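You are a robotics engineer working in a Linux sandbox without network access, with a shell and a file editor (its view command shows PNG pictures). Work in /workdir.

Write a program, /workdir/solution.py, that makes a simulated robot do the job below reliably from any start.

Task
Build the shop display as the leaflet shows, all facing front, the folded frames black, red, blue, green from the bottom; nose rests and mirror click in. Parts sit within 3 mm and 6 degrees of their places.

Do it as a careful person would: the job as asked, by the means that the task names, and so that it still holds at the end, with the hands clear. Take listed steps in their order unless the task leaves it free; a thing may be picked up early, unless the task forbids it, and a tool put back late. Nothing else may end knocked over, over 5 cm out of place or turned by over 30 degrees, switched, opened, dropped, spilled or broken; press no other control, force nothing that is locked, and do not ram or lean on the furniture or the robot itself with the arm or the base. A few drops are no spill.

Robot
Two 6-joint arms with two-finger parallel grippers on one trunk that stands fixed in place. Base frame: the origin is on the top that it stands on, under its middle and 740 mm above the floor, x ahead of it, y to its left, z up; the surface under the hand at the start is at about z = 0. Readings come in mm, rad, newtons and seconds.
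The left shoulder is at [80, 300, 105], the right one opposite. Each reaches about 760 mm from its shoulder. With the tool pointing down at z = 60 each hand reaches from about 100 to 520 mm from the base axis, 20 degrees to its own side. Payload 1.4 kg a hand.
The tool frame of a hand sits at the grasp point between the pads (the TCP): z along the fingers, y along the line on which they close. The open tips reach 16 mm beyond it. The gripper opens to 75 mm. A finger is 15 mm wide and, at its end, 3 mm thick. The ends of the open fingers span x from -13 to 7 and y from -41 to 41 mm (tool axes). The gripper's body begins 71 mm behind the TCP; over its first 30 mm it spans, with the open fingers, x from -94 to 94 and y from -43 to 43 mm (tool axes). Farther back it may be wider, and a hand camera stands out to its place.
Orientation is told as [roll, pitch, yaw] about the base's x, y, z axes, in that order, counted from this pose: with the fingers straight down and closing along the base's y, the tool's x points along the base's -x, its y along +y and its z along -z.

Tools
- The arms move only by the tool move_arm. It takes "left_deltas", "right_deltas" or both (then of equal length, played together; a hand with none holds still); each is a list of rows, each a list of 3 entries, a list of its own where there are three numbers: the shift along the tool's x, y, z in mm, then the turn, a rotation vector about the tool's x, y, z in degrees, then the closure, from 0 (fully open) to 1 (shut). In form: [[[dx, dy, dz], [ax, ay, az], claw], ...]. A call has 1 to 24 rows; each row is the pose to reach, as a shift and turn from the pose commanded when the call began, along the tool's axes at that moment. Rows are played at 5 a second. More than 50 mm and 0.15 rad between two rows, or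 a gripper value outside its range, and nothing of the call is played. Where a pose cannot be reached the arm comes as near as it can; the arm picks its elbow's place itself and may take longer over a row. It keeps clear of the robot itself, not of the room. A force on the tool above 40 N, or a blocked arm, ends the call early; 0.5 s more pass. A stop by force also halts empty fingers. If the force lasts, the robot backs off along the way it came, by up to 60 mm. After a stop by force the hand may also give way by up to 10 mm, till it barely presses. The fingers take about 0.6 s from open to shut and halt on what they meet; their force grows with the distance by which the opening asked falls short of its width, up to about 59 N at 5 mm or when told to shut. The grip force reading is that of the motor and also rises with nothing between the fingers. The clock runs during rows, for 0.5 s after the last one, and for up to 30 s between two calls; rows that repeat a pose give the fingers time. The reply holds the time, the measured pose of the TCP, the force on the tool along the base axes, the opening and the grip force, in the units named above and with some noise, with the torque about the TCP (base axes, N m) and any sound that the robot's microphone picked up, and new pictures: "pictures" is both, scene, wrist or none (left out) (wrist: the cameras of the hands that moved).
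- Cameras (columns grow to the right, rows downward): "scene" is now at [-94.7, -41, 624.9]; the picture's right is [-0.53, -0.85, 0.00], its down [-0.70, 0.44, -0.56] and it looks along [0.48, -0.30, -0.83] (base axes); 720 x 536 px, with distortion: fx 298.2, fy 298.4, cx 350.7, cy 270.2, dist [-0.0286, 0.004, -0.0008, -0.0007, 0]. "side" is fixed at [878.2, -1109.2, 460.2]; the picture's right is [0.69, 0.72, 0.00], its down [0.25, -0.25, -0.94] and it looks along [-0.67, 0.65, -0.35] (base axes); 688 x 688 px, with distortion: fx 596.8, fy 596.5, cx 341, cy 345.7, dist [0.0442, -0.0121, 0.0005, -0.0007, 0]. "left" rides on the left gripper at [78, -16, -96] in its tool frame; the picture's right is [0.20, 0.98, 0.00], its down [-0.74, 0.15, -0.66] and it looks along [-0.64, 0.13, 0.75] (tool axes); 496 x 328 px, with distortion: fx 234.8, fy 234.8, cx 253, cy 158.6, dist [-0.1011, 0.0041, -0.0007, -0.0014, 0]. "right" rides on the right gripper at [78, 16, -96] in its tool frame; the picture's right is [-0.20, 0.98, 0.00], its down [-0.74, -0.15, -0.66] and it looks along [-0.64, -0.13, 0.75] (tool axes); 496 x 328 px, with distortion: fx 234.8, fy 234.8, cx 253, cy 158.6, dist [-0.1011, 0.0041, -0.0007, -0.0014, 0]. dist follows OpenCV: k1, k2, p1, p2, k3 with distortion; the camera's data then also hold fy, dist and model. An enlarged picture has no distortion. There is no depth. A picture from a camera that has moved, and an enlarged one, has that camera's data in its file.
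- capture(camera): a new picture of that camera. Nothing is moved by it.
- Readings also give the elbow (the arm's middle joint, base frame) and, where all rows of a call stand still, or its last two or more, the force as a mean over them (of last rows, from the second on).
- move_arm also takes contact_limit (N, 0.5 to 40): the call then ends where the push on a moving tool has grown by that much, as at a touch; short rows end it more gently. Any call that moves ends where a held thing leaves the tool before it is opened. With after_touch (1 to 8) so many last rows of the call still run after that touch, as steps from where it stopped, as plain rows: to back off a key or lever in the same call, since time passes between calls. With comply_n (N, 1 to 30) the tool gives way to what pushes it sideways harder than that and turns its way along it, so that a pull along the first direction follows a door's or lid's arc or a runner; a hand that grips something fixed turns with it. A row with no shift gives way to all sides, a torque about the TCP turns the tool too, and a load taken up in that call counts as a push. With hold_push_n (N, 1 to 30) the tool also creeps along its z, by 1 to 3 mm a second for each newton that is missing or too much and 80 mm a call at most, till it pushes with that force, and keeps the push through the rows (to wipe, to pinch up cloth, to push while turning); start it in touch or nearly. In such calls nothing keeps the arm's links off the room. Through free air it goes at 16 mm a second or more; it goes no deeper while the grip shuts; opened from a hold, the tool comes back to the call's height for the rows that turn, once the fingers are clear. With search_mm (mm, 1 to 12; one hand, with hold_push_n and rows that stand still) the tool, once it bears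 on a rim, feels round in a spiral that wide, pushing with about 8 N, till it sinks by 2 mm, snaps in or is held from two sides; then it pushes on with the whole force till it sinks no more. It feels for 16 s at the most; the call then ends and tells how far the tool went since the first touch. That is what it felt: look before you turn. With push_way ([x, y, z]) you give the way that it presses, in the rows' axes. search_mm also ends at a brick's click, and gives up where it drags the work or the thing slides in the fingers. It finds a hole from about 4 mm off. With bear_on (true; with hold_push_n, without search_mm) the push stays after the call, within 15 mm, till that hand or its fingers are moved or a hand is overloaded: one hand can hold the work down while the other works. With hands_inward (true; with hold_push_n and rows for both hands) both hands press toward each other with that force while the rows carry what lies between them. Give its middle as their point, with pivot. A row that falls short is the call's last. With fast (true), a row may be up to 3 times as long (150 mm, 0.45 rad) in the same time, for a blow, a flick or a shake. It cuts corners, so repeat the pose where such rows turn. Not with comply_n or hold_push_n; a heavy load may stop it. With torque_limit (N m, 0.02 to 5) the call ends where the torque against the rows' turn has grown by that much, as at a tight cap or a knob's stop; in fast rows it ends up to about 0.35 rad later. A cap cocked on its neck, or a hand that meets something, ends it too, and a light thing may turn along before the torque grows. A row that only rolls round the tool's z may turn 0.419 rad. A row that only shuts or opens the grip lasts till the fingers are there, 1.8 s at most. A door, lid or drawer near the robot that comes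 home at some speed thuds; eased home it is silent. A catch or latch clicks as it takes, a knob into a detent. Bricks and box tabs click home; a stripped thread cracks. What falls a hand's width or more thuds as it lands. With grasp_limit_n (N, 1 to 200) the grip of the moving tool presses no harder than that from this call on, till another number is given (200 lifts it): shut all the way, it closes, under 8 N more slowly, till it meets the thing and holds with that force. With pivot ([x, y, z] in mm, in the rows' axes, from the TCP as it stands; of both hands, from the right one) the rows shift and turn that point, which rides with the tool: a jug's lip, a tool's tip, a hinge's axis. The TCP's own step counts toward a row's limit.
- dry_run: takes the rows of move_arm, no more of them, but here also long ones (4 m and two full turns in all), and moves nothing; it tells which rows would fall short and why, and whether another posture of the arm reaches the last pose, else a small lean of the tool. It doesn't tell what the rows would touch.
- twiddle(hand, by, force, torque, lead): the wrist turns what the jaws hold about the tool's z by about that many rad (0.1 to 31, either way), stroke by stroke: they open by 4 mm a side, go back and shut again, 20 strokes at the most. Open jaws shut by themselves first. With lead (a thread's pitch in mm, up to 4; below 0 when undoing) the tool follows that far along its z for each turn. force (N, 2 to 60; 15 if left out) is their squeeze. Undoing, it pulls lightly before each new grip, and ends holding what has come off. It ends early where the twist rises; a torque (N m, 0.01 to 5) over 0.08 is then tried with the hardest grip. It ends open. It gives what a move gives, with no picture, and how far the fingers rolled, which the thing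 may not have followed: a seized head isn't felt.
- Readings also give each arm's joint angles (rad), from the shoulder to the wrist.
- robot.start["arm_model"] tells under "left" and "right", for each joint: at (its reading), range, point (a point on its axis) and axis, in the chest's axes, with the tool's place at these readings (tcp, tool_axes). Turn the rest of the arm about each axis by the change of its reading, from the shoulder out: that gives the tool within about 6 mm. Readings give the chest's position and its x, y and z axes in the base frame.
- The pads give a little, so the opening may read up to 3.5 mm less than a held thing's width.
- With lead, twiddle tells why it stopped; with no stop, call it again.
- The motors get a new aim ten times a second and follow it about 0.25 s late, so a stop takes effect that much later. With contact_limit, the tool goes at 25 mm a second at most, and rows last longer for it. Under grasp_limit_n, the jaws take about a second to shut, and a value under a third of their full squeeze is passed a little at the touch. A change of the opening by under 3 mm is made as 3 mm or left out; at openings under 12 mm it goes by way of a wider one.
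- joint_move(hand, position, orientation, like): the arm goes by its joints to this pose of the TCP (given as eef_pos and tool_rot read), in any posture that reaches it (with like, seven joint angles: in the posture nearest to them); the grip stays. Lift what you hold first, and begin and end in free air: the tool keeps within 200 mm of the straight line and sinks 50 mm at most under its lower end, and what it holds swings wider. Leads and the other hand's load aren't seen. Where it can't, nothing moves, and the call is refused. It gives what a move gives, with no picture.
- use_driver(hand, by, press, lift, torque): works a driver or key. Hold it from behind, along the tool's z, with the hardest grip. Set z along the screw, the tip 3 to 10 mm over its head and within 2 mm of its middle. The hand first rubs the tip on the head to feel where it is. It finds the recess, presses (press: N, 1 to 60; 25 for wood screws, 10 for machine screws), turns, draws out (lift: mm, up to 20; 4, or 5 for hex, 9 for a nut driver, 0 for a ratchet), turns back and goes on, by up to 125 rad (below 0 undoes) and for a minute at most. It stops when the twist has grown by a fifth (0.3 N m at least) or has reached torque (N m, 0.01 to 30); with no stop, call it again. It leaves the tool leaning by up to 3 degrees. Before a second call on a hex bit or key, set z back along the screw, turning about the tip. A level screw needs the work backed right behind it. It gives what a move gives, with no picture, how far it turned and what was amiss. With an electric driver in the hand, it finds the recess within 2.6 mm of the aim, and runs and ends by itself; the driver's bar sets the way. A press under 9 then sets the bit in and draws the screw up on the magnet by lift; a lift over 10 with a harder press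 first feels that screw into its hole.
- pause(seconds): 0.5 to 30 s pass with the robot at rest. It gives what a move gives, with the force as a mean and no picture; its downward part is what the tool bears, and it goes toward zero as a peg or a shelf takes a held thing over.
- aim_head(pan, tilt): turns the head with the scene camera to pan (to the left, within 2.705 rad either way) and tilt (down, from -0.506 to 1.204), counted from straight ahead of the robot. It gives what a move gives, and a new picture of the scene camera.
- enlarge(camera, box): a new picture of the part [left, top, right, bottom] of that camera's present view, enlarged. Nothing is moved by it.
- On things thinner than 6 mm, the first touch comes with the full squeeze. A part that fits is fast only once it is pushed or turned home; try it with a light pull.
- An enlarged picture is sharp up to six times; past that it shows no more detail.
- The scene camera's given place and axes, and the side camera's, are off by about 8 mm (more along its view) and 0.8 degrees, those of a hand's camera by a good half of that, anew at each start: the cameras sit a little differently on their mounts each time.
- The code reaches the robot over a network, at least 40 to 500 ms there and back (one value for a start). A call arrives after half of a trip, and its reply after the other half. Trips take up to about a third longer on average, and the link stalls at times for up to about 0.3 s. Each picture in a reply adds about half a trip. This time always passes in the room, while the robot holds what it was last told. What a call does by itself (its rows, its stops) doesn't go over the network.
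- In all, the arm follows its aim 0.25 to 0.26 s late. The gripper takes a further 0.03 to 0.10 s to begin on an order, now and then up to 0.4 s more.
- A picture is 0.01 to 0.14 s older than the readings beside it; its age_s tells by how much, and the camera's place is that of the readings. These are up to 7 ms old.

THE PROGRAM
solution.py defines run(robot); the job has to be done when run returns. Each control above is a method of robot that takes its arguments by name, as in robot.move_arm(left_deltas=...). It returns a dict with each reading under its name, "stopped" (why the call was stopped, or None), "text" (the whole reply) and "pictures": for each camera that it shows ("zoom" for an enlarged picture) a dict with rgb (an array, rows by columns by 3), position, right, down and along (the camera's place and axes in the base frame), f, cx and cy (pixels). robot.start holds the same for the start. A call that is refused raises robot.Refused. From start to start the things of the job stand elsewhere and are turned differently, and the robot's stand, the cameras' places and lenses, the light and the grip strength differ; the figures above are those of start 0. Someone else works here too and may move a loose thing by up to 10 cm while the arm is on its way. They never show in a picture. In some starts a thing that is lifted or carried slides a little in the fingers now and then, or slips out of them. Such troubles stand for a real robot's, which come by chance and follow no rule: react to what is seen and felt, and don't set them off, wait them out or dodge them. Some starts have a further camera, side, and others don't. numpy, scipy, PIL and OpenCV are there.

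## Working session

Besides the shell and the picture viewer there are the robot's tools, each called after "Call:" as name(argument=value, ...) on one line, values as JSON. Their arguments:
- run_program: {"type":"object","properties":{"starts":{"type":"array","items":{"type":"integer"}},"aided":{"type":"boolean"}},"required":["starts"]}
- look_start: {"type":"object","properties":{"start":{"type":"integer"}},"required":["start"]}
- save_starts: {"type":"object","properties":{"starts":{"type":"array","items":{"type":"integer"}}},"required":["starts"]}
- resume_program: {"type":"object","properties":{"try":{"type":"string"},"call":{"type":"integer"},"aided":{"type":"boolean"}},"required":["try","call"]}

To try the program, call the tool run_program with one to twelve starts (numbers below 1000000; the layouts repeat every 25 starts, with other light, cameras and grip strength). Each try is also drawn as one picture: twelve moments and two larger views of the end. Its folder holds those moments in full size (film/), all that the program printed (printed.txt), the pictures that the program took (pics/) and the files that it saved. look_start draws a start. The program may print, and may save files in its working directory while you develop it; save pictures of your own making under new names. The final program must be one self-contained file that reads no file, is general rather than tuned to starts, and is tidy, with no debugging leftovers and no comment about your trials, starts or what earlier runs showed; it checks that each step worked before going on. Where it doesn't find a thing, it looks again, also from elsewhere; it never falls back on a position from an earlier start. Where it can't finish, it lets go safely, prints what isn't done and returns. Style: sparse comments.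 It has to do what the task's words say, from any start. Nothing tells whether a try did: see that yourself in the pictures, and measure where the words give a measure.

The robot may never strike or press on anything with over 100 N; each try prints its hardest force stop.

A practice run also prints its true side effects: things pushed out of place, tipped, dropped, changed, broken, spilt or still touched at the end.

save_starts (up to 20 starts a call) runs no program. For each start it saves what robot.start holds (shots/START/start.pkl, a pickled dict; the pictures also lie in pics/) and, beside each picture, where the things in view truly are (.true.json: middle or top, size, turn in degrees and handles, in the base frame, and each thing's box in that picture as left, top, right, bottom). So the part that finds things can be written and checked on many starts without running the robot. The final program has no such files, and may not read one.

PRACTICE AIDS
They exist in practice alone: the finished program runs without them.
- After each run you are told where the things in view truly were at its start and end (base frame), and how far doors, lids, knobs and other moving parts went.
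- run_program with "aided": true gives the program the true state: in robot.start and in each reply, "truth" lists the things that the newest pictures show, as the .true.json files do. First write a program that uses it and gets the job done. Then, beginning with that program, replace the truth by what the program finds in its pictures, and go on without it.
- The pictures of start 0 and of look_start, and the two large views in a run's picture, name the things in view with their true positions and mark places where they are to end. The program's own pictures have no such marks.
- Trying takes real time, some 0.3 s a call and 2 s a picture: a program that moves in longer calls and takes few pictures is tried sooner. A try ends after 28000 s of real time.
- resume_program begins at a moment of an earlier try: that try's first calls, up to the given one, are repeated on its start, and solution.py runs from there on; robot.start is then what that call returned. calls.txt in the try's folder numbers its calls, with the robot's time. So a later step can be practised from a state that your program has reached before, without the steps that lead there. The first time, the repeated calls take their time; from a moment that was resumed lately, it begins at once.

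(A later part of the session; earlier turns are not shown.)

```bash
cd /workdir && cat src/d_arm.py src/e_rig.py
```

```text
# ---------------------------------------------------------------- the arms

FRICTION = np.array([8, 20, 17, 14, 11, 11]) * 1e-3
STIFFNESS = np.array([80, 80, 80, 10, 10, 10.0])
LEVERS = np.array([380, 380, 330, 200, 180, 100.0])
OPEN = 75.0
ROOM = 22.0


class Trouble(Exception):
    """A step did not work out."""


class Hand(Node):
    """The true tool frame, from the joint readings and what has been learnt of their errors.

    The errors are, six each: the arm's footing, the joints' zeros, their give under gravity,
    the gripper's mount, and a remainder that holds for the present posture only.
    """

    COV = np.diag(np.concatenate([np.diag(spread(3, 1)), np.full(6, 0.03) ** 2, np.array([0.1, 1, 1.5, 8, 15, 0.1]) ** 2 * 1e-6,
                                  np.diag(spread(0.5, 0.2)), np.diag(spread(0.5, 0.15))]))

    def __init__(self, name, shape, chain):
        super().__init__(name, shape)
        self.chain, self.q = chain, chain.at
        self.errors = np.zeros(30)
        self.errors[12:18] = np.array([0, 0.5, 1, 10, 15, 0]) * 1e-3

    def weight(self, q):
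        """Torque of gravity on each joint, in N m."""
        T, p, axes = self.chain.frames(q)
        mass = np.array([0, 1.2, 1, 0.4, 0.4, 0.7])[:, None]
        centres = np.array([p[0], (p[1] + p[2]) / 2, (p[2] + p[3]) / 2, p[4], p[5], apply(T, [-44, 0, -90])])
        moment = np.cumsum((mass * centres)[::-1], 0)[::-1] - np.cumsum(mass[::-1], 0)[::-1] * p
        return (np.cross(moment, [0, 0, -9.81e-3]) * axes).sum(1)

    def bent(self, q):
        return q + self.errors[6:12] + self.errors[12:18] * self.weight(q)

    def footing(self):
        foot = self.chain.point[0]
        return pose(foot + self.errors[:3], rot(self.errors[3:6])) @ pose(-foot)

    def links(self, q):
        """True motion of the links, and the true tool frame, at these readings."""
        links = self.footing() @ self.chain.links(self.bent(q))
        return links, moved(links[5] @ self.chain.tool, self.errors[18:24] + self.errors[24:])

    def joints(self, goal, seed=None):
        """Readings at which the tool truly lies at the goal, and the miss."""
        q, miss = self.chain.solve(goal) if seed is None else (seed, 0)
        for most in (50, 3, 3):
            if miss < most:
                q, miss = self.chain.ik(goal @ inv(self.links(q)[1]) @ self.chain.fk(q), q)
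        return q, miss

    def sensitivity(self):
        J = self.chain.jacobian(self.bent(self.q))[1]
        foot = np.eye(6)
        foot[:3, 3:] = np.cross(np.eye(3), self.T[:3, 3] - self.chain.point[0]).T
        local = np.kron(np.eye(2), self.T[:3, :3].T)
        return np.hstack([local @ foot, local @ J, local @ J * self.weight(self.q), np.eye(6), np.eye(6)])

    def correct(self, step):
        self.errors = self.errors + step
        self.T = self.links(self.q)[1]


class Link(Node):
    def __init__(self, shape, hand, index):
        super().__init__('link', shape)
        self.hand, self.index, self.key = hand, index, None
        self.home = inv(hand.chain.links(REFERENCE)[index])

    def world(self):
        key = self.hand.q.tobytes() + self.hand.errors.tobytes()
        if key != self.key:
            self.key, self.T = key, self.hand.links(self.hand.q)[0][self.index] @ self.home
        return self.T


class Arm:
    """Plans and plays the motion of one arm. Postures are given as the joint readings to be reached."""

    def __init__(self, rig, side):
        start = rig.robot.start
        self.rig, self.side, self.belief = rig, side, rig.belief
        self.chain = Chain(start['arm_model'][side], np.array(start['chest position']))
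        self.hand = Hand(side + ' hand', hand_shape(1 if side == 'right' else -1), self.chain)
        self.fingers = [Node('finger', finger_shape(s), parent=self.hand) for s in (1, -1)]
        self.links = [Link(shape, self.hand, k) for k, shape in enumerate(link_shapes(self.chain.point[0] * [1, 1, 0]))]
        self.camera = Node(side, T=inv(self.pose_read(start)) @ camera_pose(start['pictures'][side]), parent=self.hand)
        self.belief.reset(self.hand, Hand.COV)
        self.belief.reset(self.camera, spread(4.5, 0.5))
        self.aim, self.sag = None, np.zeros(6)
        self.drag = np.tile(FRICTION, (2, 1))
        self.width, self.load, self.hold = OPEN, None, None
        self.read(start)

    @property
    def q(self):
        return self.hand.q

    def pose_read(self, reply):
        turn = Rotation.from_euler('xyz', reply[self.side + '_tool_rot']).as_matrix()
        return pose(reply[self.side + '_eef_pos'], turn @ DOWN)

    def read(self, reply):
        q = np.array(reply[self.side + '_joint angles'])[MOVING]
        T, J = self.chain.jacobian(q)
        weight = np.repeat([1 / 0.12, 1 / 8e-4], 3)
        J = J * weight[:, None]
        q = q + np.linalg.solve(J.T @ J + np.eye(6) / 6e-4 ** 2, J.T @ (gap(T, self.pose_read(reply)) * weight))
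        keep = np.r_[np.ones(24), np.full(6, math.exp(-np.abs(q - self.q).max() / 0.4))]
        self.belief.fade(self.hand, keep, Hand.COV)
        self.hand.q = q
        self.hand.correct((keep - 1) * self.hand.errors)
        self.opening, self.force = reply[self.side + '_opening'], np.array(reply[self.side + '_wrist_force'])
        for finger, s in zip(self.fingers, (1, -1)):
            finger.T = pose([0, s * self.opening / 2, 0])

    def holds(self):
        return bool(self.load) and self.opening > 0.35 * self.hold.thick

    def bodies(self):
        return self.links + [self.hand] + self.fingers

    def outline(self, q, width, load=None):
        """Shapes and poses of the moving links, the hand and its load (shape, pose in the hand) in a posture."""
        links, T = self.hand.links(q)
        parts = [(link.shape, links[link.index] @ link.home) for link in self.links[1:]] + [(self.hand.shape, T)]
        parts += [(finger.shape, T @ pose([0, s * width / 2, 0])) for finger, s in zip(self.fingers, (1, -1))]
        return parts + ([(load[0], T @ load[1])] if load else [])

    # ------------------------------------------------------------ playing rows

    def sync(self):
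        """Makes the commanded posture known, at the start and after a stop."""
        aim = np.clip(self.q + self.sag, self.chain.low + 0.005, self.chain.high - 0.005)
        T = self.chain.fk(aim)
        self.rig.call('joint_move', hand=self.side, position=T[:3, 3].tolist(), like=np.insert(aim, 2, 0).tolist(),
                      orientation=Rotation.from_matrix(T[:3, :3] @ DOWN).as_euler('xyz').tolist())
        self.aim = aim

    def play(self, aims, stride=1, **options):
        """Commands the postures, one a row."""
        if self.aim is None:
            self.sync()
        rows, last = [], self.aim
        for aim in np.clip(aims, self.chain.low + 0.002, self.chain.high - 0.002):
            step = gap(self.chain.fk(last), self.chain.fk(aim))
            n = int(max(np.linalg.norm(step[:3]) / 46, np.linalg.norm(step[3:]) / 0.14, np.abs(aim - last).max() / 0.2) / stride) + 1
            rows += list(np.linspace(last, aim, n + 1)[1:])
            last = aim
        for part in np.array_split(rows, -(-len(rows) // 24)):
            steps = [step_of(self.chain.fk(self.aim), self.chain.fk(aim)) for aim in part]
            deltas = [[d[:3].tolist(), np.degrees(d[3:]).tolist(), 1 - self.width / OPEN] for d in steps]
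            reply = self.rig.call('move_arm', **{self.side + '_deltas': deltas}, **options)
            self.aim = None if reply['stopped'] else part[-1]
            if reply['stopped']:
                raise Trouble(f"the {self.side} arm was stopped: {reply['stopped']}")
        if min(map(self.slack, rows)) < 2:
            self.aim = None

    def friction(self, q):
        """How far each joint's command must run ahead of it; the shoulder's grows with its load."""
        return FRICTION + np.eye(6)[1] * 1.25e-3 * (abs(self.hand.weight(q)[1]) - 9)

    def lead(self, sign):
        """The like, as last felt here, for joints that turn with these signs."""
        return sign * np.where(sign > 0, *self.drag)

    def follow(self, path):
        """Runs through the postures, each joint commanded ahead by its friction, and ends at ease."""
        lead = np.tanh(np.diff(path, axis=0, prepend=[self.q]) / 4e-4) * [self.friction(q) for q in path]
        self.play(np.vstack([path + lead, path[-1] + lead[-1], path[-1]]) + self.sag)
        self.drag = np.tile(self.friction(self.q), (2, 1))
        if (np.abs(path[-1] - self.q) > self.drag[0] + 0.02).any():
            self.aim = None

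    def slide(self, goal, step=3):
        """Goes along a line to the goal; joints that hardly have to turn stay where friction holds them."""
        path = self.straight(goal, step)
        sign = np.sign(path[-1] - self.q) * (np.abs(path[-1] - self.q) > 3e-3)
        self.play(np.where(sign, path + [path[-1]] * 2, self.q) + self.lead(sign) + self.sag)

    def trim(self, goal, way, points, tolerance, dipping=False):
        """Draws a few joints back and brings them up again, till the tool's points lie as they would at the goal.

        Before a dip, it matters little where the shoulder stands.
        """
        for attempt in range(9):
            J = self.chain.jacobian(self.hand.bent(self.q))[1]
            moves = np.array([np.c_[np.eye(3), np.cross(np.eye(3), p).T] for p in points @ goal[:3, :3].T])
            middle = moves.mean(0)
            weights = np.vstack([middle, *((moves - middle) * [[1], [1], [0.4]] / len(moves) ** 0.5), 14 * np.eye(3, 6, 3)])
            if dipping:
                along = unit(weights @ J[:, 1])
                weights -= 0.87 * np.outer(along, along @ weights)
            miss, A = weights @ gap(self.hand.T, goal), weights @ J
            if np.linalg.norm(miss) < tolerance * (1 + 0.08 * attempt):
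                break
            plans = []
            for chosen in itertools.product((0, 1), repeat=6):
                if 0 < sum(chosen) < 4:
                    B = A * chosen
                    step = np.linalg.solve(B.T @ B + 100 * np.eye(6), B.T @ miss)
                    plans.append((np.sum((miss - B @ step) ** 2) + np.sum((1e-3 * B) ** 2), step, np.array(chosen)))
            _, step, chosen = min(plans, key=lambda plan: plan[0])
            inward = way @ middle @ J / np.linalg.norm(middle @ J, axis=0)
            sign, q = np.sign(np.where(np.abs(inward) > 0.3, inward, step)) * chosen, self.q + step
            back, ahead = q - sign * 5e-3 + 1.3 * self.lead(-sign), q + self.lead(sign)
            self.play(np.array([back] * 3 + [ahead - sign * 4e-3] + [ahead] * 4) + self.sag)
            self.drag += 0.4 * np.clip(sign * (q - self.q), -0.01, 0.01) * [sign > 0, sign < 0]

    def dip(self, angle):
        """Lowers or lifts the arm by its shoulder alone, which strays least; it pushes a few newtons at the most."""
        sign = np.eye(6)[1] * np.sign(angle)
        goal, extra = self.q + sign * abs(angle), 0
        for _ in range(3):
            ramp = np.linspace(0, 1, 4)[[0, 1, 2, 3, 3, 3], None]
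            self.play(self.q + sign * ((goal - self.q) @ sign * ramp + extra) + self.lead(sign) + self.sag)
            if (goal - self.q) @ sign < 3e-3:
                break
            extra += 5e-3

    def give(self, q, point, force=-UP, twist=0):
        """How far each joint yields when the arm exerts a force (N) on a point, and a twist (N mm) about the upright."""
        T, J = self.chain.jacobian(q)
        return J.T @ np.r_[force, np.cross(point - T[:3, 3], force) + twist * UP] / 1000 / STIFFNESS

    def strength(self, q, point):
        """The hardest push that can be commanded before the robot would take the hand to be too near its own arm."""
        give = self.give(q, point)
        return next((force for force in range(0, 44, 2) if self.slack(q + give * (force + 2)) < -1), 44)

    def push(self, force, point):
        """Bears down on a point for a moment."""
        effort = np.interp(range(1, 25), [0, 11, 12, 23], [0, 1, 1, 0]) * min(force, self.strength(self.q, point))
        with contextlib.suppress(Trouble):
            self.play(self.q + self.sag + np.outer(effort, self.give(self.q, point)))

    def tug(self, goal, force, twist):
        """Pulls at a pose, so briefly that a thing which breaks loose does not slide far."""
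        q, give = self.straight(goal, 50)[-1], self.give(self.q, goal[:3, 3], force, twist)
        self.play(q + self.sag + np.outer([0.25, 0.45, 0.55, 1, 0.4, 0.1, 0, 0], give), stride=2.8, fast=True)

    def settle(self, q, size=2.0, n=6):
        """Rocks the joints into the middle of their friction, and learns how far they sag."""
        aims = [q + self.friction(q) * [1, 1, -1, 1, 1, 1] * a * (-1) ** k for k, a in enumerate(np.linspace(size, 0.9, n)) for _ in range(2)]
        self.play(np.array(aims + [q] * 2) + self.sag)
        self.sag = np.clip(self.sag + 0.6 * (q - self.q), -0.02, 0.02)

    def straight(self, goal, step):
        """Postures along the straight line to a pose."""
        d, q, path = gap(self.hand.T, goal), self.q, []
        n = int(max(np.linalg.norm(d[:3]), 200 * np.linalg.norm(d[3:])) / step) + 1
        for k in range(1, n + 1):
            q, miss = self.hand.joints(nudge(self.hand.T, d * k / n), q)
            if miss > 6:
                raise Trouble(f'the {self.side} arm cannot follow a line')
            path.append(q)
        return path

    def grip(self, width, force=None):
        self.width = min(max(width, 0), OPEN)
        self.play([self.q + self.sag] * (7 if force else 3), **({'grasp_limit_n': force} if force else {}))

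    # ------------------------------------------------------------ planning

    def reached(self, poses):
        """Posture for the first of the poses that the joints reach with ease, else for the last."""
        for T in poses:
            q, miss = self.hand.joints(T)
            if miss < 0.5 and self.chain.margin(q) > 0.03 and self.slack(q) > 8:
                break
        return q

    def slack(self, q):
        """How much nearer to its own upper arm the robot would let the hand's camera, body and fingertips come."""
        links = self.chain.links(q)
        T = inv(links[1] @ self.links[1].home) @ links[5] @ self.chain.tool
        p = apply(T, [self.camera.T[:3, 3] + [10, 0, -14], [0, 0, -72], [0, 0, 10]])
        p -= np.r_[self.chain.point[0][:2], 0] + [20, 0, 105]
        p[:, 2] -= np.clip(p[:, 2], 0, 264)
        return (np.linalg.norm(p, axis=1) - [58, 78, 80]).min()

    def room(self, q, obstacles):
        load = self.load and (self.load.shape, self.load.T)
        outline = self.outline(q, max(self.opening, self.width), load)
        return min(1.6 * distance(outline[:2], obstacles, ROOM + 3), distance(outline[2:], obstacles, ROOM + 18), 2 * self.slack(q))

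    def route(self, goal, obstacles, room):
        """Corners of a way to the goal with that much room, but for its ends: two trees grown till they meet."""
< truncated lines 298-306 >
...are = self.room(q, obstacles) - min([room] + [there - 0.7 + 0.06 * span(q, end) for end, there in ends])
                if spare < 0:
                    return a + (b - a) * max(done - 20, 0) / length
                done += 7 + spare
            return b

        ends = [(q, self.room(q, obstacles)) for q in (self.q, goal)]
        if ends[1][1] < 0:
            raise Trouble(f'no room for the {self.side} arm where it is to go')
        trees, rng = [[[q]] for q in (self.q, goal)], np.random.default_rng(0)
        low, high = self.chain.low + 0.03, self.chain.high - 0.03
        for k in range(260):
            home, away = trees[k % 2], trees[1 - k % 2]
            q = root = home[0][0]
            if 0 < k < 13:
                T = self.chain.fk(root)
                back, up, ahead = ((0, 40, 0), (50, 0, 0), (0, 90, 0), (40, 40, 60), (0, 160, 0), (60, 0, 130))[(k - 1) // 2]
                q = np.clip(self.chain.ik(nudge(T, np.r_[[ahead, 0, up] - back * T[:3, 2], 0, 0, 0]), root)[0], low, high)
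            elif k:
                q = root + (away[0][0] - root) * rng.uniform(0, 1) ** 2
                q = np.clip(q + rng.uniform(0.2, 1.3) * rng.normal([0, -0.2, 0, 0.15, 0, 0], [0.25, 0.3, 0.35, 0.3, 0.2, 0.2]), low, high)
            branch = min(home, key=lambda branch: span(branch[-1], q))
            q = reach(branch[-1], q)
            if k and span(q, branch[-1]) < 5:
                continue
            home.append(branch + [q])
            other = min(away, key=lambda branch: span(branch[-1], q))
            if reach(other[-1], q) is q:
                corners = (home[-1] + other[::-1])[::-1 if k % 2 else 1]
                way = [0]
                while way[-1] < len(corners) - 1:
                    later = range(len(corners) - 1, way[-1] + 1, -1)
                    way.append(next((j for j in later if reach(corners[way[-1]], corners[j]) is corners[j]), way[-1] + 1))
                return [corners[j] for j in way]
        if room < 9:
            raise Trouble(f'no clear way for the {self.side} arm')
        return self.route(goal, obstacles, 0.6 * room)

    def travel(self, goal):
        """Goes to a posture, slowly where there is little room and at the corners."""
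        obstacles = self.rig.obstacles(self)
        corners, path = self.route(goal, obstacles, ROOM), []
        for a, b in zip(corners, corners[1:]):
            length, done = np.linalg.norm((b - a) * LEVERS), 0
            while done < length:
                room = self.room(a + (b - a) * done / length, obstacles)
                done += min(6 + 1.2 * max(room, 0), 14 + 0.8 * done, 6 + 0.55 * (length - done))
                path.append(a + (b - a) * min(done / length, 1))
        if path:
            self.follow(path)


# ---------------------------------------------------------------- seeing the bench

BENCH_AREA = np.array([[70, -830], [490, 230]])
POLE = Shape([rod([0, 0, 0], [0, 0, 60], 48, UNKNOWN, 8), rod([0, 0, 60], [-130, 0, 520], 25, UNKNOWN, 8)])
BEHIND = Shape([prism([(90, 0), (-70, 270), (-250, 0)], 1, -1000, -430, UNKNOWN)])


def pixel_grid(low, high, step):
    return np.stack(np.meshgrid(np.arange(low[0], high[0], step), np.arange(low[1], high[1], step)), -1)


def balanced(view):
    """The picture, scaled so that the bench has its usual colour."""
    rgb = view.smooth[::3, ::3].reshape(-1, 3)
    green = rgb[(rgb[:, 1] > 1.3 * rgb[:, 0]) & (rgb[:, 1] > rgb[:, 2])]
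    return view.smooth * (BENCH.top / np.median(green, axis=0) if len(green) else 1)


def frame_colour(view, frame, bodies):
    """Name of the colour that the view shows on the frame."""
    uv = view.project(apply(frame.world(), frame.shape.corners))[0]
    low, high = np.clip([uv.min(0), uv.max(0) + 1], 0, view.size).astype(int)
    grid = pixel_grid(low, high, max(int((high - low).max()) // 160, 1))
    own = trace(bodies, view.camera.world()[:3, 3], view.rays(grid.reshape(-1, 2)))[1] == bodies.index(frame)
    core = cv2.erode(own.reshape(grid.shape[:2]).astype(np.uint8), np.ones((3, 3))) > 0
    if core.sum() < 20:
        return None
    r, g, b = np.log(balanced(view)[grid[core][:, 1], grid[core][:, 0]] + 4).T
    red, blue = np.median(r - g), np.median(b - g)
    return 'red' if red > 0.25 else 'blue' if blue > 0.15 else 'black' if red + blue > -1.05 else 'green'


class Finder:
    """Proposes places on the bench for groups of bodies, by how their colours match some views."""

    CELL = 90
    SHIFTS = pixel_grid((-45, -45), (45, 45), 4.5).reshape(-1, 2)

    def __init__(self, views, known):
        self.views, self.maps, self.tones, self.bare = views, {}, {}, {}
        known = [Node(body.name, body.shape.hull, body.world()) for body in known]
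        for view in views:
            self.tones[view] = tone(balanced(view)).astype(np.float32)
            grid = pixel_grid((0, 0), view.size, 4)
            bare = trace(known, view.camera.world()[:3, 3], view.rays(grid.reshape(-1, 2)))[1].reshape(grid.shape[:2]) < 0
            bare = cv2.erode(cv2.resize(bare.astype(np.float32), tuple((view.size - 2).tolist())), np.ones((3, 3)))
            self.bare[view] = np.pad(bare, 1)

    def likeness(self, view, colour):
        key = view, *np.round(tone(colour) * 5)
        if key not in self.maps:
            d = self.tones[view] - tone(colour).astype(np.float32)
            level = d.mean(-1)
            self.maps[key] = np.exp(-((d - level[..., None]) ** 2).sum(-1) / 0.04 - level ** 2 / 0.3) * self.bare[view]
        return self.maps[key]

    def strokes(self, view):
        """Where the view shows thin dark things."""
        if view not in self.maps:
            green = self.tones[view][..., 1]
            size = int(8 * view.f[0] / view.camera.world()[2, 3]) | 1
            depth = cv2.morphologyEx(green, cv2.MORPH_BLACKHAT, cv2.getStructuringElement(cv2.MORPH_ELLIPSE, (size, size)))
            self.maps[view] = cv2.GaussianBlur(np.clip(depth / 0.2 - 0.3, 0, 1.6), (0, 0), size / 10) * self.bare[view]
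        return self.maps[view]

    def scores(self, view, points, colours, thin):
        """For every shift of the points, how much more they fall on their colours than on the bench."""
        uv = view.project(points + np.eye(3, k=-1)[:, None])[0].astype(np.float32)
        uv = uv[0] + np.tensordot(self.SHIFTS.astype(np.float32), uv[1:] - uv[0], 1)
        if thin:
            return view.read(uv, self.strokes(view)).mean(1)
        total, keys = -view.read(uv, self.likeness(view, BENCH.top)).sum(1), np.round(tone(colours) * 5) @ [1, 100, 10000]
        for key, i in zip(*np.unique(keys, return_index=True)):
            total += view.read(uv[:, keys == key], self.likeness(view, colours[i])).sum(1)
        return total / len(points)

    def exposure(self, view, points):
        """How well the view shows these points."""
        clear = view.read(view.project(points[None])[0], self.bare[view])[0] * view.inside(points)
        return clear.mean() + 0.2 * view.inside(points, 25).mean()

    def best(self, bodies, centre, yaw):
        """Best score and pose of the bodies' common root within one cell, at one turn."""
        root = bodies[0].line()[-1]
        root.T = pose(centre, rz(yaw))
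        corners = np.vstack([apply(body.world(), body.shape.corners) for body in bodies])
        view = max(self.views, key=lambda view: self.exposure(view, corners))
        uv, z = view.project(corners)
        if z.min() < 30 or not view.inside(corners).any():
            return 0, root.T, view
        pitch, eye = np.ptp(uv, axis=0).prod() ** 0.5 / 36, view.camera.world()[:3, 3]
        grid = pixel_grid(uv.min(0) - 3 * pitch, uv.max(0) + 3 * pitch, pitch)
        rays = view.rays(grid.reshape(-1, 2))
        depth, which, colour = trace(bodies, eye, rays)[:3]
        own = (which >= 0).reshape(grid.shape[:2]).astype(np.uint8)
        on, off = (k[np.linspace(0, len(k) - 1, 80).astype(int)] for k in map(np.flatnonzero, (own, cv2.dilate(own, np.ones((5, 5))) > own)))
        points, thin = eye + rays * depth[:, None], bodies[0].name in FRAME_COLOURS
        scores = self.scores(view, points[on], colour[on], thin)
        scores -= self.scores(view, points[off], np.tile(np.median(colour[on], 0), (80, 1)), thin)
        return scores.max(), pose(centre + np.r_[self.SHIFTS[scores.argmax()], 0], rz(yaw)), view

    def guesses(self, bodies, turn):
        """Distinct (score, pose, view), best first, with the root turned by up to so many degrees either way."""
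        size = max(body.shape.radius for body in bodies)
        cells = pixel_grid(*(BENCH_AREA + self.CELL / 2), self.CELL).reshape(-1, 2) @ np.eye(2, 3)
        rough, fine = (np.outer(np.arange(0, turn, step), [1, -1]).ravel()[1:] for step in (22, min(400 / size, 6)))
        cells = sorted(cells, key=lambda c: -max(self.best(bodies, c, yaw)[0] for yaw in rough))[:8]
        guesses = []
        for guess in sorted((self.best(bodies, c, yaw) for c in cells for yaw in fine), key=lambda g: -g[0]):
            if all(np.linalg.norm(gap(guess[1], g[1]) * [1, 1, 1, 0, 0, 40]) > 22 for g in guesses):
                guesses.append(guess)
        return guesses


class Rig:
    """The robot, and what it believes about the things on the bench."""

    def __init__(self, robot):
        self.robot, self.belief, self.things, self.heard = robot, Belief(), [], ''
        self.right, self.left = self.arms = Arm(self, 'right'), Arm(self, 'left')
        pictures = robot.start['pictures']
        self.head = Node('scene', T=camera_pose(pictures['scene']))
        self.belief.reset(self.head, spread([8, 8, 14], 0.9))
        self.wide = {camera: View(pictures[camera.name], camera) for camera in (self.head, self.right.camera, self.left.camera)}
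        for arm in self.arms:
            self.learn([self.wide[arm.camera]], arm.fingers)

    def call(self, name, **arguments):
        reply = getattr(self.robot, name)(**arguments)
        self.heard += str(reply.get('heard', ''))
        if 'right_eef_pos' in reply:
            for arm in self.arms:
                arm.read(reply)
        return reply

    def bodies(self):
        return self.things + self.right.bodies() + self.left.bodies()

    def obstacles(self, arm, but=()):
        bodies = [b for b in self.bodies() if b not in but and b not in arm.links and arm.hand not in b.line()]
        return [body.placed() for body in bodies] + [(POLE, np.eye(4)), (BEHIND, np.eye(4))]

    def picture(self, camera, points=None, most=6.0):
        """A view from the camera, enlarged as far as the points allow."""
        wide = self.wide[camera]
        if points is not None:
            uv, z = wide.project(np.array(points))
            uv = np.clip(uv[z > 15], 0, wide.size)
            if len(uv):
                half = wide.size / 2 * np.clip((np.ptp(uv, axis=0) / wide.size).max() + 0.04, 1 / most, 1)
                centre = np.clip((uv.min(0) + uv.max(0)) / 2, half, wide.size - half)
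                box = np.r_[centre - half, centre + half].astype(int).tolist()
                return View(self.call('enlarge', camera=camera.name, box=box)['pictures']['zoom'], camera)
        return View(self.call('capture', camera=camera.name)['pictures'][camera.name], camera)

    def survey(self):
        """Overlapping views of the whole bench from the head."""
        (x0, y0), (x1, y1) = BENCH_AREA
        bands = np.linspace(y0, y1 - 520, 3)
        return [self.picture(self.head, [(x, y + dy, 0) for x in (x0, x1) for dy in (0, 520)]) for y in bands]

    def match(self, views, shown, wide=False):
        """Fit of the shown bodies to the views; it moves them till it is accepted or undone."""
        bodies = self.bodies()
        fit = self.belief.fit(views, bodies + [body for body in shown if body not in bodies], shown)
        if wide:
            fit.search()
        fit.refine(8)
        fit.refine(4)
        return fit

    def look(self, arm, focus):
        """Learns from the hand's and the head's view of a thing and its surroundings; returns the fit."""
        points = apply(focus.world(), focus.shape.hull.corners)
        middle, size = points.mean(0), np.ptp(points, axis=0).max()
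        self.call('pause', seconds=0.5)
        views = [self.picture(self.head, np.vstack([points, middle + 55 * np.vstack([np.eye(3), -np.eye(3)])]))]
        if arm:
            views.append(self.picture(arm.camera))
            if size < 150:
                views.append(self.picture(arm.camera, points, 2.5))
        return self.learn(views, [thing for thing in self.things if np.linalg.norm(thing.world()[:3, 3] - middle) < 330])

    def learn(self, views, shown):
        """Accepts the fit of those bodies that the views bear out."""
        fit = first = self.match(views, shown, wide=True)
        doubtful = [body for body in shown if fit.laid(body) > 10 and fit.firmness(body) < 0.35]
        if doubtful:
            fit.undo()
            fit = self.match(views, [body for body in shown if body not in doubtful], wide=True)
            fit.support.update({body: first.support[body] for body in doubtful})
        if fit.share() > 0.5:
            self.belief.accept(fit)
        else:
            fit.undo()
            fit.support = {}
        return fit

    def find(self, bodies, views, turn):
        """Searches the views for bodies that ride on one root; tells whether it has put them where they are."""
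        root, kind = bodies[0].line()[-1], bodies[0].name
        known = [body for body in self.bodies() if body not in bodies]
        others = [thing.placed() for thing in self.things if thing not in bodies]
        trials, thin = [], kind in FRAME_COLOURS
        for score, T, view in Finder(views, known).guesses(bodies, turn)[:6 if thin else 3]:
            if score < (0.06 if thin else 0.15) or any(trial[0] > 1 for trial in trials):
                break
            root.T = T
            if thin:
                view = self.picture(view.camera, apply(T, bodies[0].shape.hull.corners * 1.2), 4)
            self.belief.reset(root, spread([5, 5, 0.2], [0.15, 0.15, 4]))
            fit = self.match([view], bodies, wide=True)
            clear = distance([(body.shape, pose([0, 0, 3]) @ body.world()) for body in bodies], others, 1) > (-6 if thin else 0)
            if fit.share() > 0.6 and clear and (not thin or frame_colour(view, bodies[0], fit.bodies) == kind):
                trials.append((fit.share() + score / 2 + 0.2 * thin, T, view))
            fit.undo()
        if trials:
            _, root.T, view = max(trials, key=lambda trial: trial[0])
            rough = self.match([view], bodies, wide=True)
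            found = [node.T for node in rough.free]
            rough.undo()
            self.belief.loosen(root, spread([60, 60, 0], [0, 0, 20]))
            fit = self.belief.fit([view], rough.bodies, bodies)
            for node, T in zip(fit.free, found):
                node.T = T
            fit.refine(4)
            self.belief.accept(fit)
        return bool(trials)
```

```bash
cd /workdir && cat src/b_vision.py
```

```text
# ---------------------------------------------------------------- solids and scenes

class Paint:
    """Rough colour of a material on level and on upright faces."""

    def __init__(self, top, side, creases=True, edges=True):
        self.top, self.side = np.array(top, float), np.array(side, float)
        self.creases, self.edges = creases, edges


BENCH = Paint((55, 130, 95), (55, 130, 95))
WHITE = Paint((220, 218, 210), (135, 135, 125))
WALNUT = Paint((110, 72, 52), (35, 22, 15))
BEECH = Paint((220, 170, 90), (150, 103, 40))
BRASS = Paint((195, 150, 45), (160, 120, 35), creases=False)
FINGER = Paint((48, 48, 48), (42, 42, 42), creases=False)
UNKNOWN = Paint((0, 0, 0), (0, 0, 0), edges=False)


class Solid:
    """Convex body between two outlines with equally many corners."""

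    def __init__(self, a, b, paint):
        a, b = np.array(a, float), np.array(b, float)
        n = len(a)
        a1, b1 = np.roll(a, -1, 0), np.roll(b, -1, 0)
        normals = np.vstack([np.cross(b1 - a, b - a1), np.cross(a - a[0], a1 - a[0]).sum(0),
                             np.cross(b - b[0], b1 - b[0]).sum(0)])
        normals /= np.linalg.norm(normals, axis=1, keepdims=True)
        on = np.vstack([(a + b + a1 + b1) / 4, a.mean(0), b.mean(0)])
        self.corners = np.vstack([a, b])
        self.centre = self.corners.mean(0)
        normals *= np.sign(((on - self.centre) * normals).sum(1))[:, None]
        self.normals, self.offsets = normals, (normals * on).sum(1)
        self.radius = np.linalg.norm(self.corners - self.centre, axis=1).max()
        i = np.arange(n)
        self.edges = np.concatenate([np.stack(e, 1) for e in ((a, a1), (b, b1), (a, b))])
        self.sides = np.concatenate([np.c_[i, i * 0 + n], np.c_[i, i * 0 + n + 1], np.c_[i, i - 1] % n])
        self.paint = paint


def block(x0, x1, y0, y1, z0, z1, paint, inset0=0.0, inset1=0.0):
    def ring(z, d):
        return [(x0 + d, y0 + d, z), (x1 - d, y0 + d, z), (x1 - d, y1 - d, z), (x0 + d, y1 - d, z)]
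    return Solid(ring(z0, inset0), ring(z1, inset1), paint)


def prism(outline, axis, lo, hi, paint):
    return Solid(np.insert(np.array(outline, float), axis, lo, 1), np.insert(np.array(outline, float), axis, hi, 1), paint)


def rod(p, q, radius, paint, n=12, up=(0.3, 0.5, 0.8)):
    """Prism from p to q; radius may be a pair (across, along up)."""
    p, q = np.array(p, float), np.array(q, float)
    u = unit(np.cross(q - p, up))
    v = unit(np.cross(u, q - p))
    a = (np.arange(n) + 0.5) * 2 * math.pi / n
    ru, rv = np.broadcast_to(radius, 2) / math.cos(math.pi / n)
    ring = np.outer(np.cos(a) * ru, u) + np.outer(np.sin(a) * rv, v)
    return Solid(p + ring, q + ring, paint)


def tube(points, radius, paint, up=(1, 0, 0), closed=False):
    """Six-sided bar through the points; radius is a pair (across, along up)."""
    points = np.array(points, float)
    ends = np.pad(points, ((1, 1), (0, 0)), 'wrap' if closed else 'edge')
    a, rings = np.arange(6) * math.pi / 3, []
    for p, along in zip(points, ends[2:] - ends[:-2]):
        u = unit(np.cross(along, up))
        rings.append(p + np.outer(np.sin(a) * radius[0] / 0.866, u) + np.outer(np.cos(a) * radius[1], unit(np.cross(u, along))))
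    return [Solid(a, b, paint) for a, b in zip(rings, rings[1:] + rings[:closed])]


def pierced(x0, x1, y0, y1, z0, z1, holes, paint):
    """Slab with holes (x0, x1, y0, y1) whose spans along y do not overlap unless they are equal."""
    solids, y = [], y0
    for span in sorted({h[2:] for h in holes}):
        solids.append(block(x0, x1, y, span[0], z0, z1, paint))
        x = x0
        for h in sorted(h for h in holes if h[2:] == span):
            solids.append(block(x, h[0], *span, z0, z1, paint))
            x = h[1]
        solids.append(block(x, x1, *span, z0, z1, paint))
        y = span[1]
    return solids + [block(x0, x1, y, y1, z0, z1, paint)]


class Shape:
    """Union of convex solids, packed for ray casting; a simpler hull may stand in for it in collision checks."""

    def __init__(self, solids, hull=None):
        self.hull = Shape(hull) if hull else self
        most = max(len(s.normals) for s in solids)
        fill = [np.minimum(np.arange(most), len(s.normals) - 1) for s in solids]
        self.normals = np.array([s.normals[i] for s, i in zip(solids, fill)])
        self.offsets = np.array([s.offsets[i] for s, i in zip(solids, fill)])
        self.centres = np.array([s.centre for s in solids])
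        self.radii = np.array([s.radius for s in solids])
        self.top = np.array([s.paint.top for s in solids])
        self.side = np.array([s.paint.side for s in solids])
        self.creases = np.array([s.paint.creases for s in solids])
        self.known = np.array([s.paint.edges for s in solids])
        self.edges = np.concatenate([s.edges for s in solids])
        self.edge_normals = np.concatenate([s.normals[s.sides] for s in solids])
        self.edge_known = np.concatenate([np.full(len(s.edges), s.paint.edges) for s in solids])
        self.corners = np.concatenate([s.corners for s in solids])
        self.low, self.high = self.corners.min(0), self.corners.max(0)
        self.middle, self.radius = (self.low + self.high) / 2, np.linalg.norm(self.high - self.low) / 2
        points = np.concatenate([np.linspace(a, b, int(np.linalg.norm(b - a) / 6) + 2) for a, b in self.edges])
        self.points = points[np.unique(np.round(points / 2), axis=0, return_index=True)[1]]

    def cast(self, origin, rays):
        """Distance, solid and face normal of the first hit of each unit ray."""
        depth, solid, normal = np.full(len(rays), np.inf), np.zeros(len(rays), int), np.zeros((len(rays), 3))
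        with np.errstate(divide='ignore', invalid='ignore'):
            a, b = (self.low - origin) / rays, (self.high - origin) / rays
            near = np.flatnonzero(np.maximum(np.minimum(a, b).max(1), 0) <= np.maximum(a, b).min(1))
            if not len(near):
                return depth, solid, normal
            to = self.centres - origin
            along = rays[near] @ to.T
            i, s = np.nonzero(((to ** 2).sum(1) - along ** 2 < self.radii ** 2) & (along > -self.radii))
            i = near[i]
            slope = np.einsum('pmk,pk->pm', self.normals[s], rays[i])
            t = (self.offsets - self.normals @ origin)[s] / slope
        enter = np.where(slope < 0, t, -np.inf)
        face = enter.argmax(1)
        first = enter[np.arange(len(i)), face]
        hit = np.flatnonzero((first > 1) & (first <= np.where(slope >= 0, t, np.inf).min(1)))
        hit = hit[np.argsort(-first[hit])]
        depth[i[hit]], solid[i[hit]], normal[i[hit]] = first[hit], s[hit], self.normals[s[hit], face[hit]]
        return depth, solid, normal

    def clearance(self, points, most):
        """Lower bound of the least distance from the points to the shape, negative inside."""
        points = points[((points > self.low - most) & (points < self.high + most)).all(1)]
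        planes = points @ self.normals.reshape(-1, 3).T - self.offsets.ravel()
        return planes.reshape(len(points), *self.offsets.shape).max(2).min(initial=most)


def distance(these, those, most):
    """Least distance, up to most, between two lists of (shape, pose); the bench counts among those."""
    least = min([most] + [(a.hull.corners @ A[2, :3]).min() + A[2, 3] for a, A in these])
    middles = [np.array([apply(T, s.middle) for s, T in group]).reshape(-1, 3) for group in (these, those)]
    radii = [np.array([s.radius for s, _ in group]) for group in (these, those)]
    near = np.linalg.norm(middles[0][:, None] - middles[1], axis=2) < radii[0][:, None] + radii[1] + most
    for i, j in zip(*np.nonzero(near)):
        a, b, T = these[i][0].hull, those[j][0].hull, inv(those[j][1]) @ these[i][1]
        corners = apply(T, a.corners)
        if (corners.min(0) < b.high + least).all() and (corners.max(0) > b.low - least).all():
            least = min(least, b.clearance(apply(T, a.points), most), a.clearance(apply(inv(T), b.points), most))
        if least <= 0:
            break
    return least


def spread(shift, turn):
    """Covariance of a pose from its deviations in mm and degrees."""
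    return np.diag(np.r_[np.broadcast_to(shift, 3), np.radians(np.broadcast_to(turn, 3))] ** 2)


def step_of(A, B):
    """Shift and turn from pose A to pose B in A's axes."""
    D = inv(A) @ B
    return np.r_[D[:3, 3], rotvec(D[:3, :3])]


def moved(T, d):
    return T @ pose(d[:3], rot(d[3:]))


class Node:
    """A rigid thing with a pose relative to its parent."""

    def __init__(self, name, shape=None, T=None, parent=None):
        self.name, self.shape = name, shape
        self.T, self.parent = np.eye(4) if T is None else T, parent

    def world(self):
        return self.T if self.parent is None else self.parent.world() @ self.T

    def line(self):
        return [self] + (self.parent.line() if self.parent else [])

    def attach(self, parent):
        W = self.world()
        self.parent, self.T = parent, W if parent is None else inv(parent.world()) @ W

    def placed(self):
        return self.shape, self.world()

    def sensitivity(self):
        return np.eye(6)

    def correct(self, step):
        self.T = moved(self.T, step)


def trace(bodies, origin, rays):
    """What each ray meets first: distance, body (-1 for the bench), expected colour, and what is known of it."""
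    with np.errstate(divide='ignore'):
        depth = np.where(rays[:, 2] < 0, -origin[2] / rays[:, 2], 1e4) + 3
    which, colour = np.full(len(rays), -1), np.tile(BENCH.top, (len(rays), 1))
    known, creases = np.ones(len(rays), bool), np.ones(len(rays), bool)
    for k, body in enumerate(bodies):
        W, shape = body.world(), body.shape
        d, solid, normal = shape.cast(apply(inv(W), origin), rays @ W[:3, :3])
        i = np.flatnonzero(d < depth)
        s = solid[i]
        lit = np.clip(normal[i] @ W[2, :3], -0.3, 1)[:, None]
        depth[i], which[i], known[i], creases[i] = d[i], k, shape.known[s], shape.creases[s]
        colour[i] = shape.side[s] + lit * (shape.top[s] - shape.side[s])
    return depth, which, colour, known, creases


# ---------------------------------------------------------------- pictures and pose fitting

def camera_pose(picture):
    return pose(picture['position'], ortho(np.array([picture['right'], picture['down'], picture['along']]).T))


class View:
    """A picture together with the node of the camera that took it."""

    def __init__(self, picture, camera):
        self.camera = camera
        self.rgb = picture['rgb']
        self.smooth = cv2.GaussianBlur(self.rgb.astype(np.float32), (0, 0), 0.8)
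        self.size = np.array(self.rgb.shape[1::-1])
        self.f = np.array([picture['f'], picture.get('fy', picture['f'])])
        self.centre = np.array([picture['cx'], picture['cy']]) - PIXEL_MIDDLE
        self.dist = np.array(picture.get('dist', np.zeros(5)), float)

    def project(self, points):
        """Pixel positions and depths of points in the base frame."""
        p = apply(inv(self.camera.world()), points)
        z = np.maximum(p[..., 2], 1.0)
        x, y = p[..., 0] / z, p[..., 1] / z
        k1, k2, p1, p2, _ = self.dist
        r2 = np.minimum(x * x + y * y, 3.5)
        s = 1 + k1 * r2 + k2 * r2 * r2
        uv = np.stack([x * s + 2 * p1 * x * y + p2 * (r2 + 2 * x * x), y * s + p1 * (r2 + 2 * y * y) + 2 * p2 * x * y], -1)
        return uv * self.f + self.centre, p[..., 2]

    def rays(self, uv):
        goal = (uv - self.centre) / self.f
        p = goal.copy()
        k1, k2, p1, p2, _ = self.dist
        for _ in range(12 if self.dist.any() else 0):
            x, y = p.T
            r2 = np.minimum(x * x + y * y, 3.5)
            drift = np.c_[2 * p1 * x * y + p2 * (r2 + 2 * x * x), p1 * (r2 + 2 * y * y) + 2 * p2 * x * y]
            p = (goal - drift) / (1 + k1 * r2 + k2 * r2 * r2)[:, None]
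        d = np.c_[p, np.ones(len(p))] @ self.camera.world()[:3, :3].T
        return d / np.linalg.norm(d, axis=1, keepdims=True)

    def inside(self, points, margin=3):
        uv, z = self.project(points)
        return (z > 15) & (uv > margin).all(-1) & (uv < self.size - 1 - margin).all(-1)

    def read(self, uv, image=None):
        uv = uv.astype(np.float32)
        return cv2.remap(self.smooth if image is None else image, uv[..., 0], uv[..., 1], cv2.INTER_LINEAR,
                         borderMode=cv2.BORDER_REPLICATE)


PIXEL_MIDDLE = 0.5


def tone(rgb):
    return np.log(rgb + 30.0)


def hue(tones):
    """What a shadow leaves of a tone."""
    return tones - tones.mean(-1, keepdims=True)


def agreement(seen, expected):
    """From 0 to 1, how well each row of seen changes of tone matches its expected one."""
    size = np.linalg.norm(expected, axis=1, keepdims=True) + 1e-6
    part = np.einsum('nsc,nc->ns', seen, expected) / size
    return np.clip((part - 0.04) / (0.35 * size), 0, 1) * np.clip(part / (np.linalg.norm(seen, axis=2) + 1e-6), 0, 1) ** 3


class Marks:
    """Points on the edges of one body that a view should show, with the colours expected beside them."""

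    def __init__(self, view, body, bodies, spacing):
        self.view, self.body = view, body
        W, shape, eye = body.world(), body.shape, view.camera.world()[:3, 3]
        facing = np.einsum('ejk,ek->ej', shape.edge_normals, apply(inv(W), eye) - shape.edges.mean(1))
        edge = np.flatnonzero((facing.max(1) > 0) & shape.edge_known)
        ends, z = view.project(apply(W, shape.edges[edge]))
        length = np.linalg.norm(ends[:, 1] - ends[:, 0], axis=1)
        count = np.where((z.max(1) > 15) & (length > 2.5), np.clip(np.round(length / spacing), 1, 250), 0).astype(int)
        share = (np.arange(count.sum()) - np.repeat(np.cumsum(count) - count, count) + 0.5) / np.repeat(count, count)
        self.edge, self.share = np.repeat(edge, count), share
        self.keep(view.inside(apply(W, self.local())))
        points = apply(W, self.local())
        along = np.diff(shape.edges[self.edge], axis=1)[:, 0] @ W[:3, :3].T
        self.uv, z = view.project(points)
        tangent = view.project(points + 0.1 * along / np.linalg.norm(along, axis=1, keepdims=True))[0] - self.uv
        self.normal = tangent[:, ::-1] * [1, -1] / np.maximum(np.linalg.norm(tangent, axis=1, keepdims=True), 1e-9)
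        self.scale = z / view.f[0]
        n = len(points)
        rays = view.rays(np.concatenate([self.uv + k * self.normal for k in (-0.02, 0.02, -2, 2, -5, 5)]))
        depth, which, colour, known, creases = (v.reshape(6, n, *v.shape[1:]) for v in trace(bodies, eye, rays))
        own = which == bodies.index(body)
        touches = own[:2] & (np.abs(depth[:2] - np.linalg.norm(points - eye, axis=1)) < 0.6)
        sheer = np.linalg.norm(tone(colour[1]) - tone(colour[0]), axis=1)
        self.contrast = tone(colour[3]) - tone(colour[2])
        self.change = colour[3] - colour[2]
        steady = np.linalg.norm(tone(colour[2:4]) - tone(colour[:2]), axis=2).max(0) < 0.5 * sheer
        soft = own[:2].all(0) & ~creases[:2].any(0)
        self.keep(touches.any(0) & (sheer > 0.22) & steady & known.all(0) & ~soft)

    def keep(self, mask):
        for name in ('edge', 'share', 'uv', 'normal', 'scale', 'contrast', 'change'):
            if hasattr(self, name):
                setattr(self, name, getattr(self, name)[mask])

    def local(self, shape=None):
        ends = (shape or self.body.shape).edges[self.edge]
        return ends[:, 0] + self.share[:, None] * (ends[:, 1] - ends[:, 0])

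    def offsets(self, shape=None):
        """How far each mark has moved across its edge since it was laid, in pixels."""
        return ((self.view.project(apply(self.body.world(), self.local(shape)))[0] - self.uv) * self.normal).sum(1)

    def jacobian(self, free):
        points = apply(self.body.world(), self.local())
        uv = self.view.project(points)[0]
        g = np.stack([((self.view.project(points + 0.01 * e)[0] - uv) * self.normal).sum(1) / 0.01 for e in np.eye(3)], 1)
        self.pull = (g * self.scale[:, None] @ self.body.world()[:3, :3]) ** 2
        J = np.zeros((len(points), 6 * len(free)))
        for k, node in enumerate(free):
            sign = (node in self.body.line()) - (node in self.view.camera.line())
            if sign:
                W = node.world()
                J[:, 6 * k:6 * k + 6] = sign * np.c_[g @ W[:3, :3], np.cross(points - W[:3, 3], g) @ W[:3, :3]]
        return J

    def scan(self, reach):
        """How well the picture bears out each mark at every offset, and the best-placed offset near each."""
        s = np.arange(-reach - 2, reach + 3)
        line = self.uv[:, None] + s[None, :, None] * self.normal[:, None]
        tangent = (self.normal[:, ::-1] * [1, -1])[:, None]
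        profile = sum(self.view.read(line + k * tangent) for k in (-1.5, 0, 1.5)) / 3
        seen = tone(profile[:, 4:]) - tone(profile[:, :-4])
        quality, change = agreement(seen, self.contrast), profile[:, 2:] - profile[:, :-2]
        by_hue = agreement(hue(seen), hue(self.contrast)) * (np.linalg.norm(hue(self.contrast), axis=1, keepdims=True) > 0.4)
        quality = np.maximum(quality, 0.8 * by_hue)
        slope = np.linalg.norm(change, axis=2)
        before, here, after = slope[:, :-2], slope[:, 1:-1], slope[:, 2:]
        peak = (here >= before) & (here > after) & (here > 0) & ((line[:, 2:-2] > 1) & (line[:, 2:-2] < self.view.size - 2)).all(2)
        fine = np.clip(0.5 * (before - after) / np.minimum(before - 2 * here + after, -1e-6), -0.5, 0.5)
        return quality * peak, s[2:-2] + fine * peak


class Fit:
    """Moves the free nodes, within their joint uncertainty, till the edges of the shown bodies match the views."""

    def __init__(self, views, bodies, shown, free, cov):
        self.views, self.bodies, self.shown, self.free = views, bodies, shown, free
        self.start = [node.T.copy() for node in free]
        self.before, self.cov, self.prior = cov, cov, np.linalg.inv(cov)
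        self.marks, self.support, self.score = [], {}, 0.0

    def drift(self):
        return np.concatenate([step_of(T, node.T) for T, node in zip(self.start, self.free)])

    def shift(self, x):
        for k, node in enumerate(self.free):
            node.T = moved(node.T, x[6 * k:6 * k + 6])

    def undo(self):
        for T, node in zip(self.start, self.free):
            node.T = T.copy()

    def lay(self, spacing):
        marks = (Marks(v, b, self.bodies, spacing) for v in self.views for b in self.shown
                 if v.inside(apply(b.world(), b.shape.hull.points)).any())
        self.marks = [m for m in marks if len(m.edge)]
        return sum(len(m.edge) for m in self.marks) > 5

    def search(self, tries=1200):
        """Stochastic search of the whole uncertainty for the poses that most edges bear out."""
        if not self.lay(9):
            return
        rng = np.random.default_rng(len(self.marks))
        root = np.linalg.cholesky(self.before)
        J = np.vstack([m.jacobian(self.free) for m in self.marks]) @ root
        width = np.linalg.norm(J, axis=1)
        reach = int(np.clip(3 * np.percentile(width, 90), 6, 90))
        quality = np.vstack([m.scan(reach)[0] for m in self.marks]).astype(np.float32)
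        pick = rng.permutation(len(J))[:500]
        J, quality = J[pick], quality[pick]
        _, sizes, axes = np.linalg.svd(J, full_matrices=False)
        axes = axes[:int(np.clip((sizes > 0.6 * len(J) ** 0.5).sum(), 2, 12))]
        J, drift = J @ axes.T, axes @ np.linalg.solve(root, self.drift())
        size, best, blur = 1.0, np.zeros((1, len(axes))), max(np.median(width) / 4, 1.2)
        while True:
            field = quality.copy()
            for k in range(1, min(int(2.5 * blur), reach) + 1):
                near = np.float32(math.exp(-0.5 * (k / blur) ** 2))
                field[:, k:] = np.maximum(field[:, k:], near * quality[:, :-k])
                field[:, :-k] = np.maximum(field[:, :-k], near * quality[:, k:])
            for _ in range(2):
                x = best[rng.integers(len(best), size=tries)] + size * rng.standard_normal((tries, len(axes)))
                x[:len(best)] = best
                at = np.clip(np.rint(x @ J.T).astype(np.int32) + reach, 0, 2 * reach)
                score = field[np.arange(len(J)), at].sum(1) - 0.5 * ((x + drift) ** 2).sum(1)
                best = x[np.argsort(-score)[:tries // 40]]
                size *= 0.7
            if blur <= 1.2:
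                break
            blur = max(blur * 0.6, 1.2)
        self.shift(root @ axes.T @ best[0])

    def refine(self, reach=8, spacing=7):
        """Robust least squares on the nearest fitting edges."""
        self.support, self.score = {}, 0.0
        if not self.lay(spacing):
            return
        quality, where = (np.vstack(v) for v in zip(*[m.scan(reach) for m in self.marks]))
        J = np.vstack([m.jacobian(self.free) for m in self.marks])
        drift, x = self.drift(), np.zeros(J.shape[1])
        for blur in np.geomspace(reach / 2, 0.8, 9):
            miss = where - (J @ x)[:, None]
            like = quality / (1 + (miss / blur) ** 2) ** 2
            at = np.arange(len(J)), like.argmax(1)
            weight = like[at] / max(blur, 1.2) ** 2
            info = J.T @ (J * weight[:, None]) + self.prior
            x = np.linalg.solve(info, J.T @ (weight * where[at]) - self.prior @ drift)
        self.shift(x)
        self.cov = np.linalg.inv(info)
        good = (quality[at] > 0.25) & (np.abs(where[at] - J @ x) < 1.3)
        self.score = float(like[at].sum())
        for m, met in zip(self.marks, np.split(good, np.cumsum([len(m.edge) for m in self.marks]))):
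            m.good, counts = met, np.c_[np.ones(len(met)), m.pull]
            self.support[m.body] = self.support.get(m.body, 0) + np.array([met @ counts, counts.sum(0)])

    def laid(self, body):
        return self.support[body][1, 0] if body in self.support else 0

    def share(self, *bodies):
        """Share of the expected edge points of these bodies (or of all) that were found."""
        met, laid = sum((self.support.get(b, 0) for b in bodies or self.shown), np.zeros((2, 4)))[:, 0]
        return met / max(laid, 12)

    def firmness(self, body):
        """The like share among the points that pin the body along whichever of its axes is worst borne out."""
        met, laid = self.support.get(body, np.zeros((2, 4)))
        return min([self.share(body)] + list((met[1:] + 1.5) / (laid[1:] + 2)))


class Belief:
    """One covariance over the errors of the arms, the cameras and the things, narrowed by every fit."""

    def __init__(self):
        self.cov, self.spans = np.zeros((0, 0)), {}

    def reset(self, node, cov):
        """Forgets what was known of the node's error."""
        if node not in self.spans:
            self.spans[node] = slice(len(self.cov), len(self.cov) + len(cov))
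            self.cov = np.pad(self.cov, (0, len(cov)))
        self.cov[self.spans[node]] = self.cov[:, self.spans[node]] = 0
        self.loosen(node, cov)

    def loosen(self, node, cov):
        self.cov[self.spans[node], self.spans[node]] += cov

    def fade(self, node, keep, cov):
        """Lets the node's errors lose memory: so much of each is kept, the rest is drawn anew."""
        self.cov[self.spans[node]] *= keep[:, None]
        self.cov[:, self.spans[node]] *= keep
        self.loosen(node, cov * (1 - keep ** 2))

    def link(self, nodes):
        link = np.zeros((6 * len(nodes), len(self.cov)))
        for k, node in enumerate(nodes):
            link[6 * k:6 * k + 6, self.spans[node]] = node.sensitivity()
        return link

    def fit(self, views, bodies, shown):
        used = {node for end in shown + [v.camera for v in views] for node in end.line()}
        free = [node for node in self.spans if node in used]
        link = self.link(free)
        return Fit(views, bodies, shown, free, link @ self.cov @ link.T + np.kron(np.eye(len(free)), spread(0.12, 0.05)))

    def accept(self, fit):
        drift = fit.drift()
        fit.undo()
        gain = self.cov @ self.link(fit.free).T @ fit.prior
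        self.cov -= gain @ (fit.before - fit.cov) @ gain.T
        self.cov = (self.cov + self.cov.T) / 2
        step = gain @ drift
        for node, span in self.spans.items():
            node.correct(step[span])

    def doubt(self, body, other, point=(0, 0, 0)):
        """Standard deviations, along the base axes, of a point of the body relative to the other body."""
        p = apply(body.world(), point)
        nodes = [n for n in self.spans if (n in body.line()) != (n in other.line())]
        blocks = []
        for node in nodes:
            W = node.world()
            blocks.append(np.c_[W[:3, :3], np.cross(W[:3, :3].T, p - W[:3, 3]).T] * (1 if node in body.line() else -1))
        J = np.hstack(blocks) @ self.link(nodes)
        return np.sqrt(np.diag(J @ self.cov @ J.T))
```

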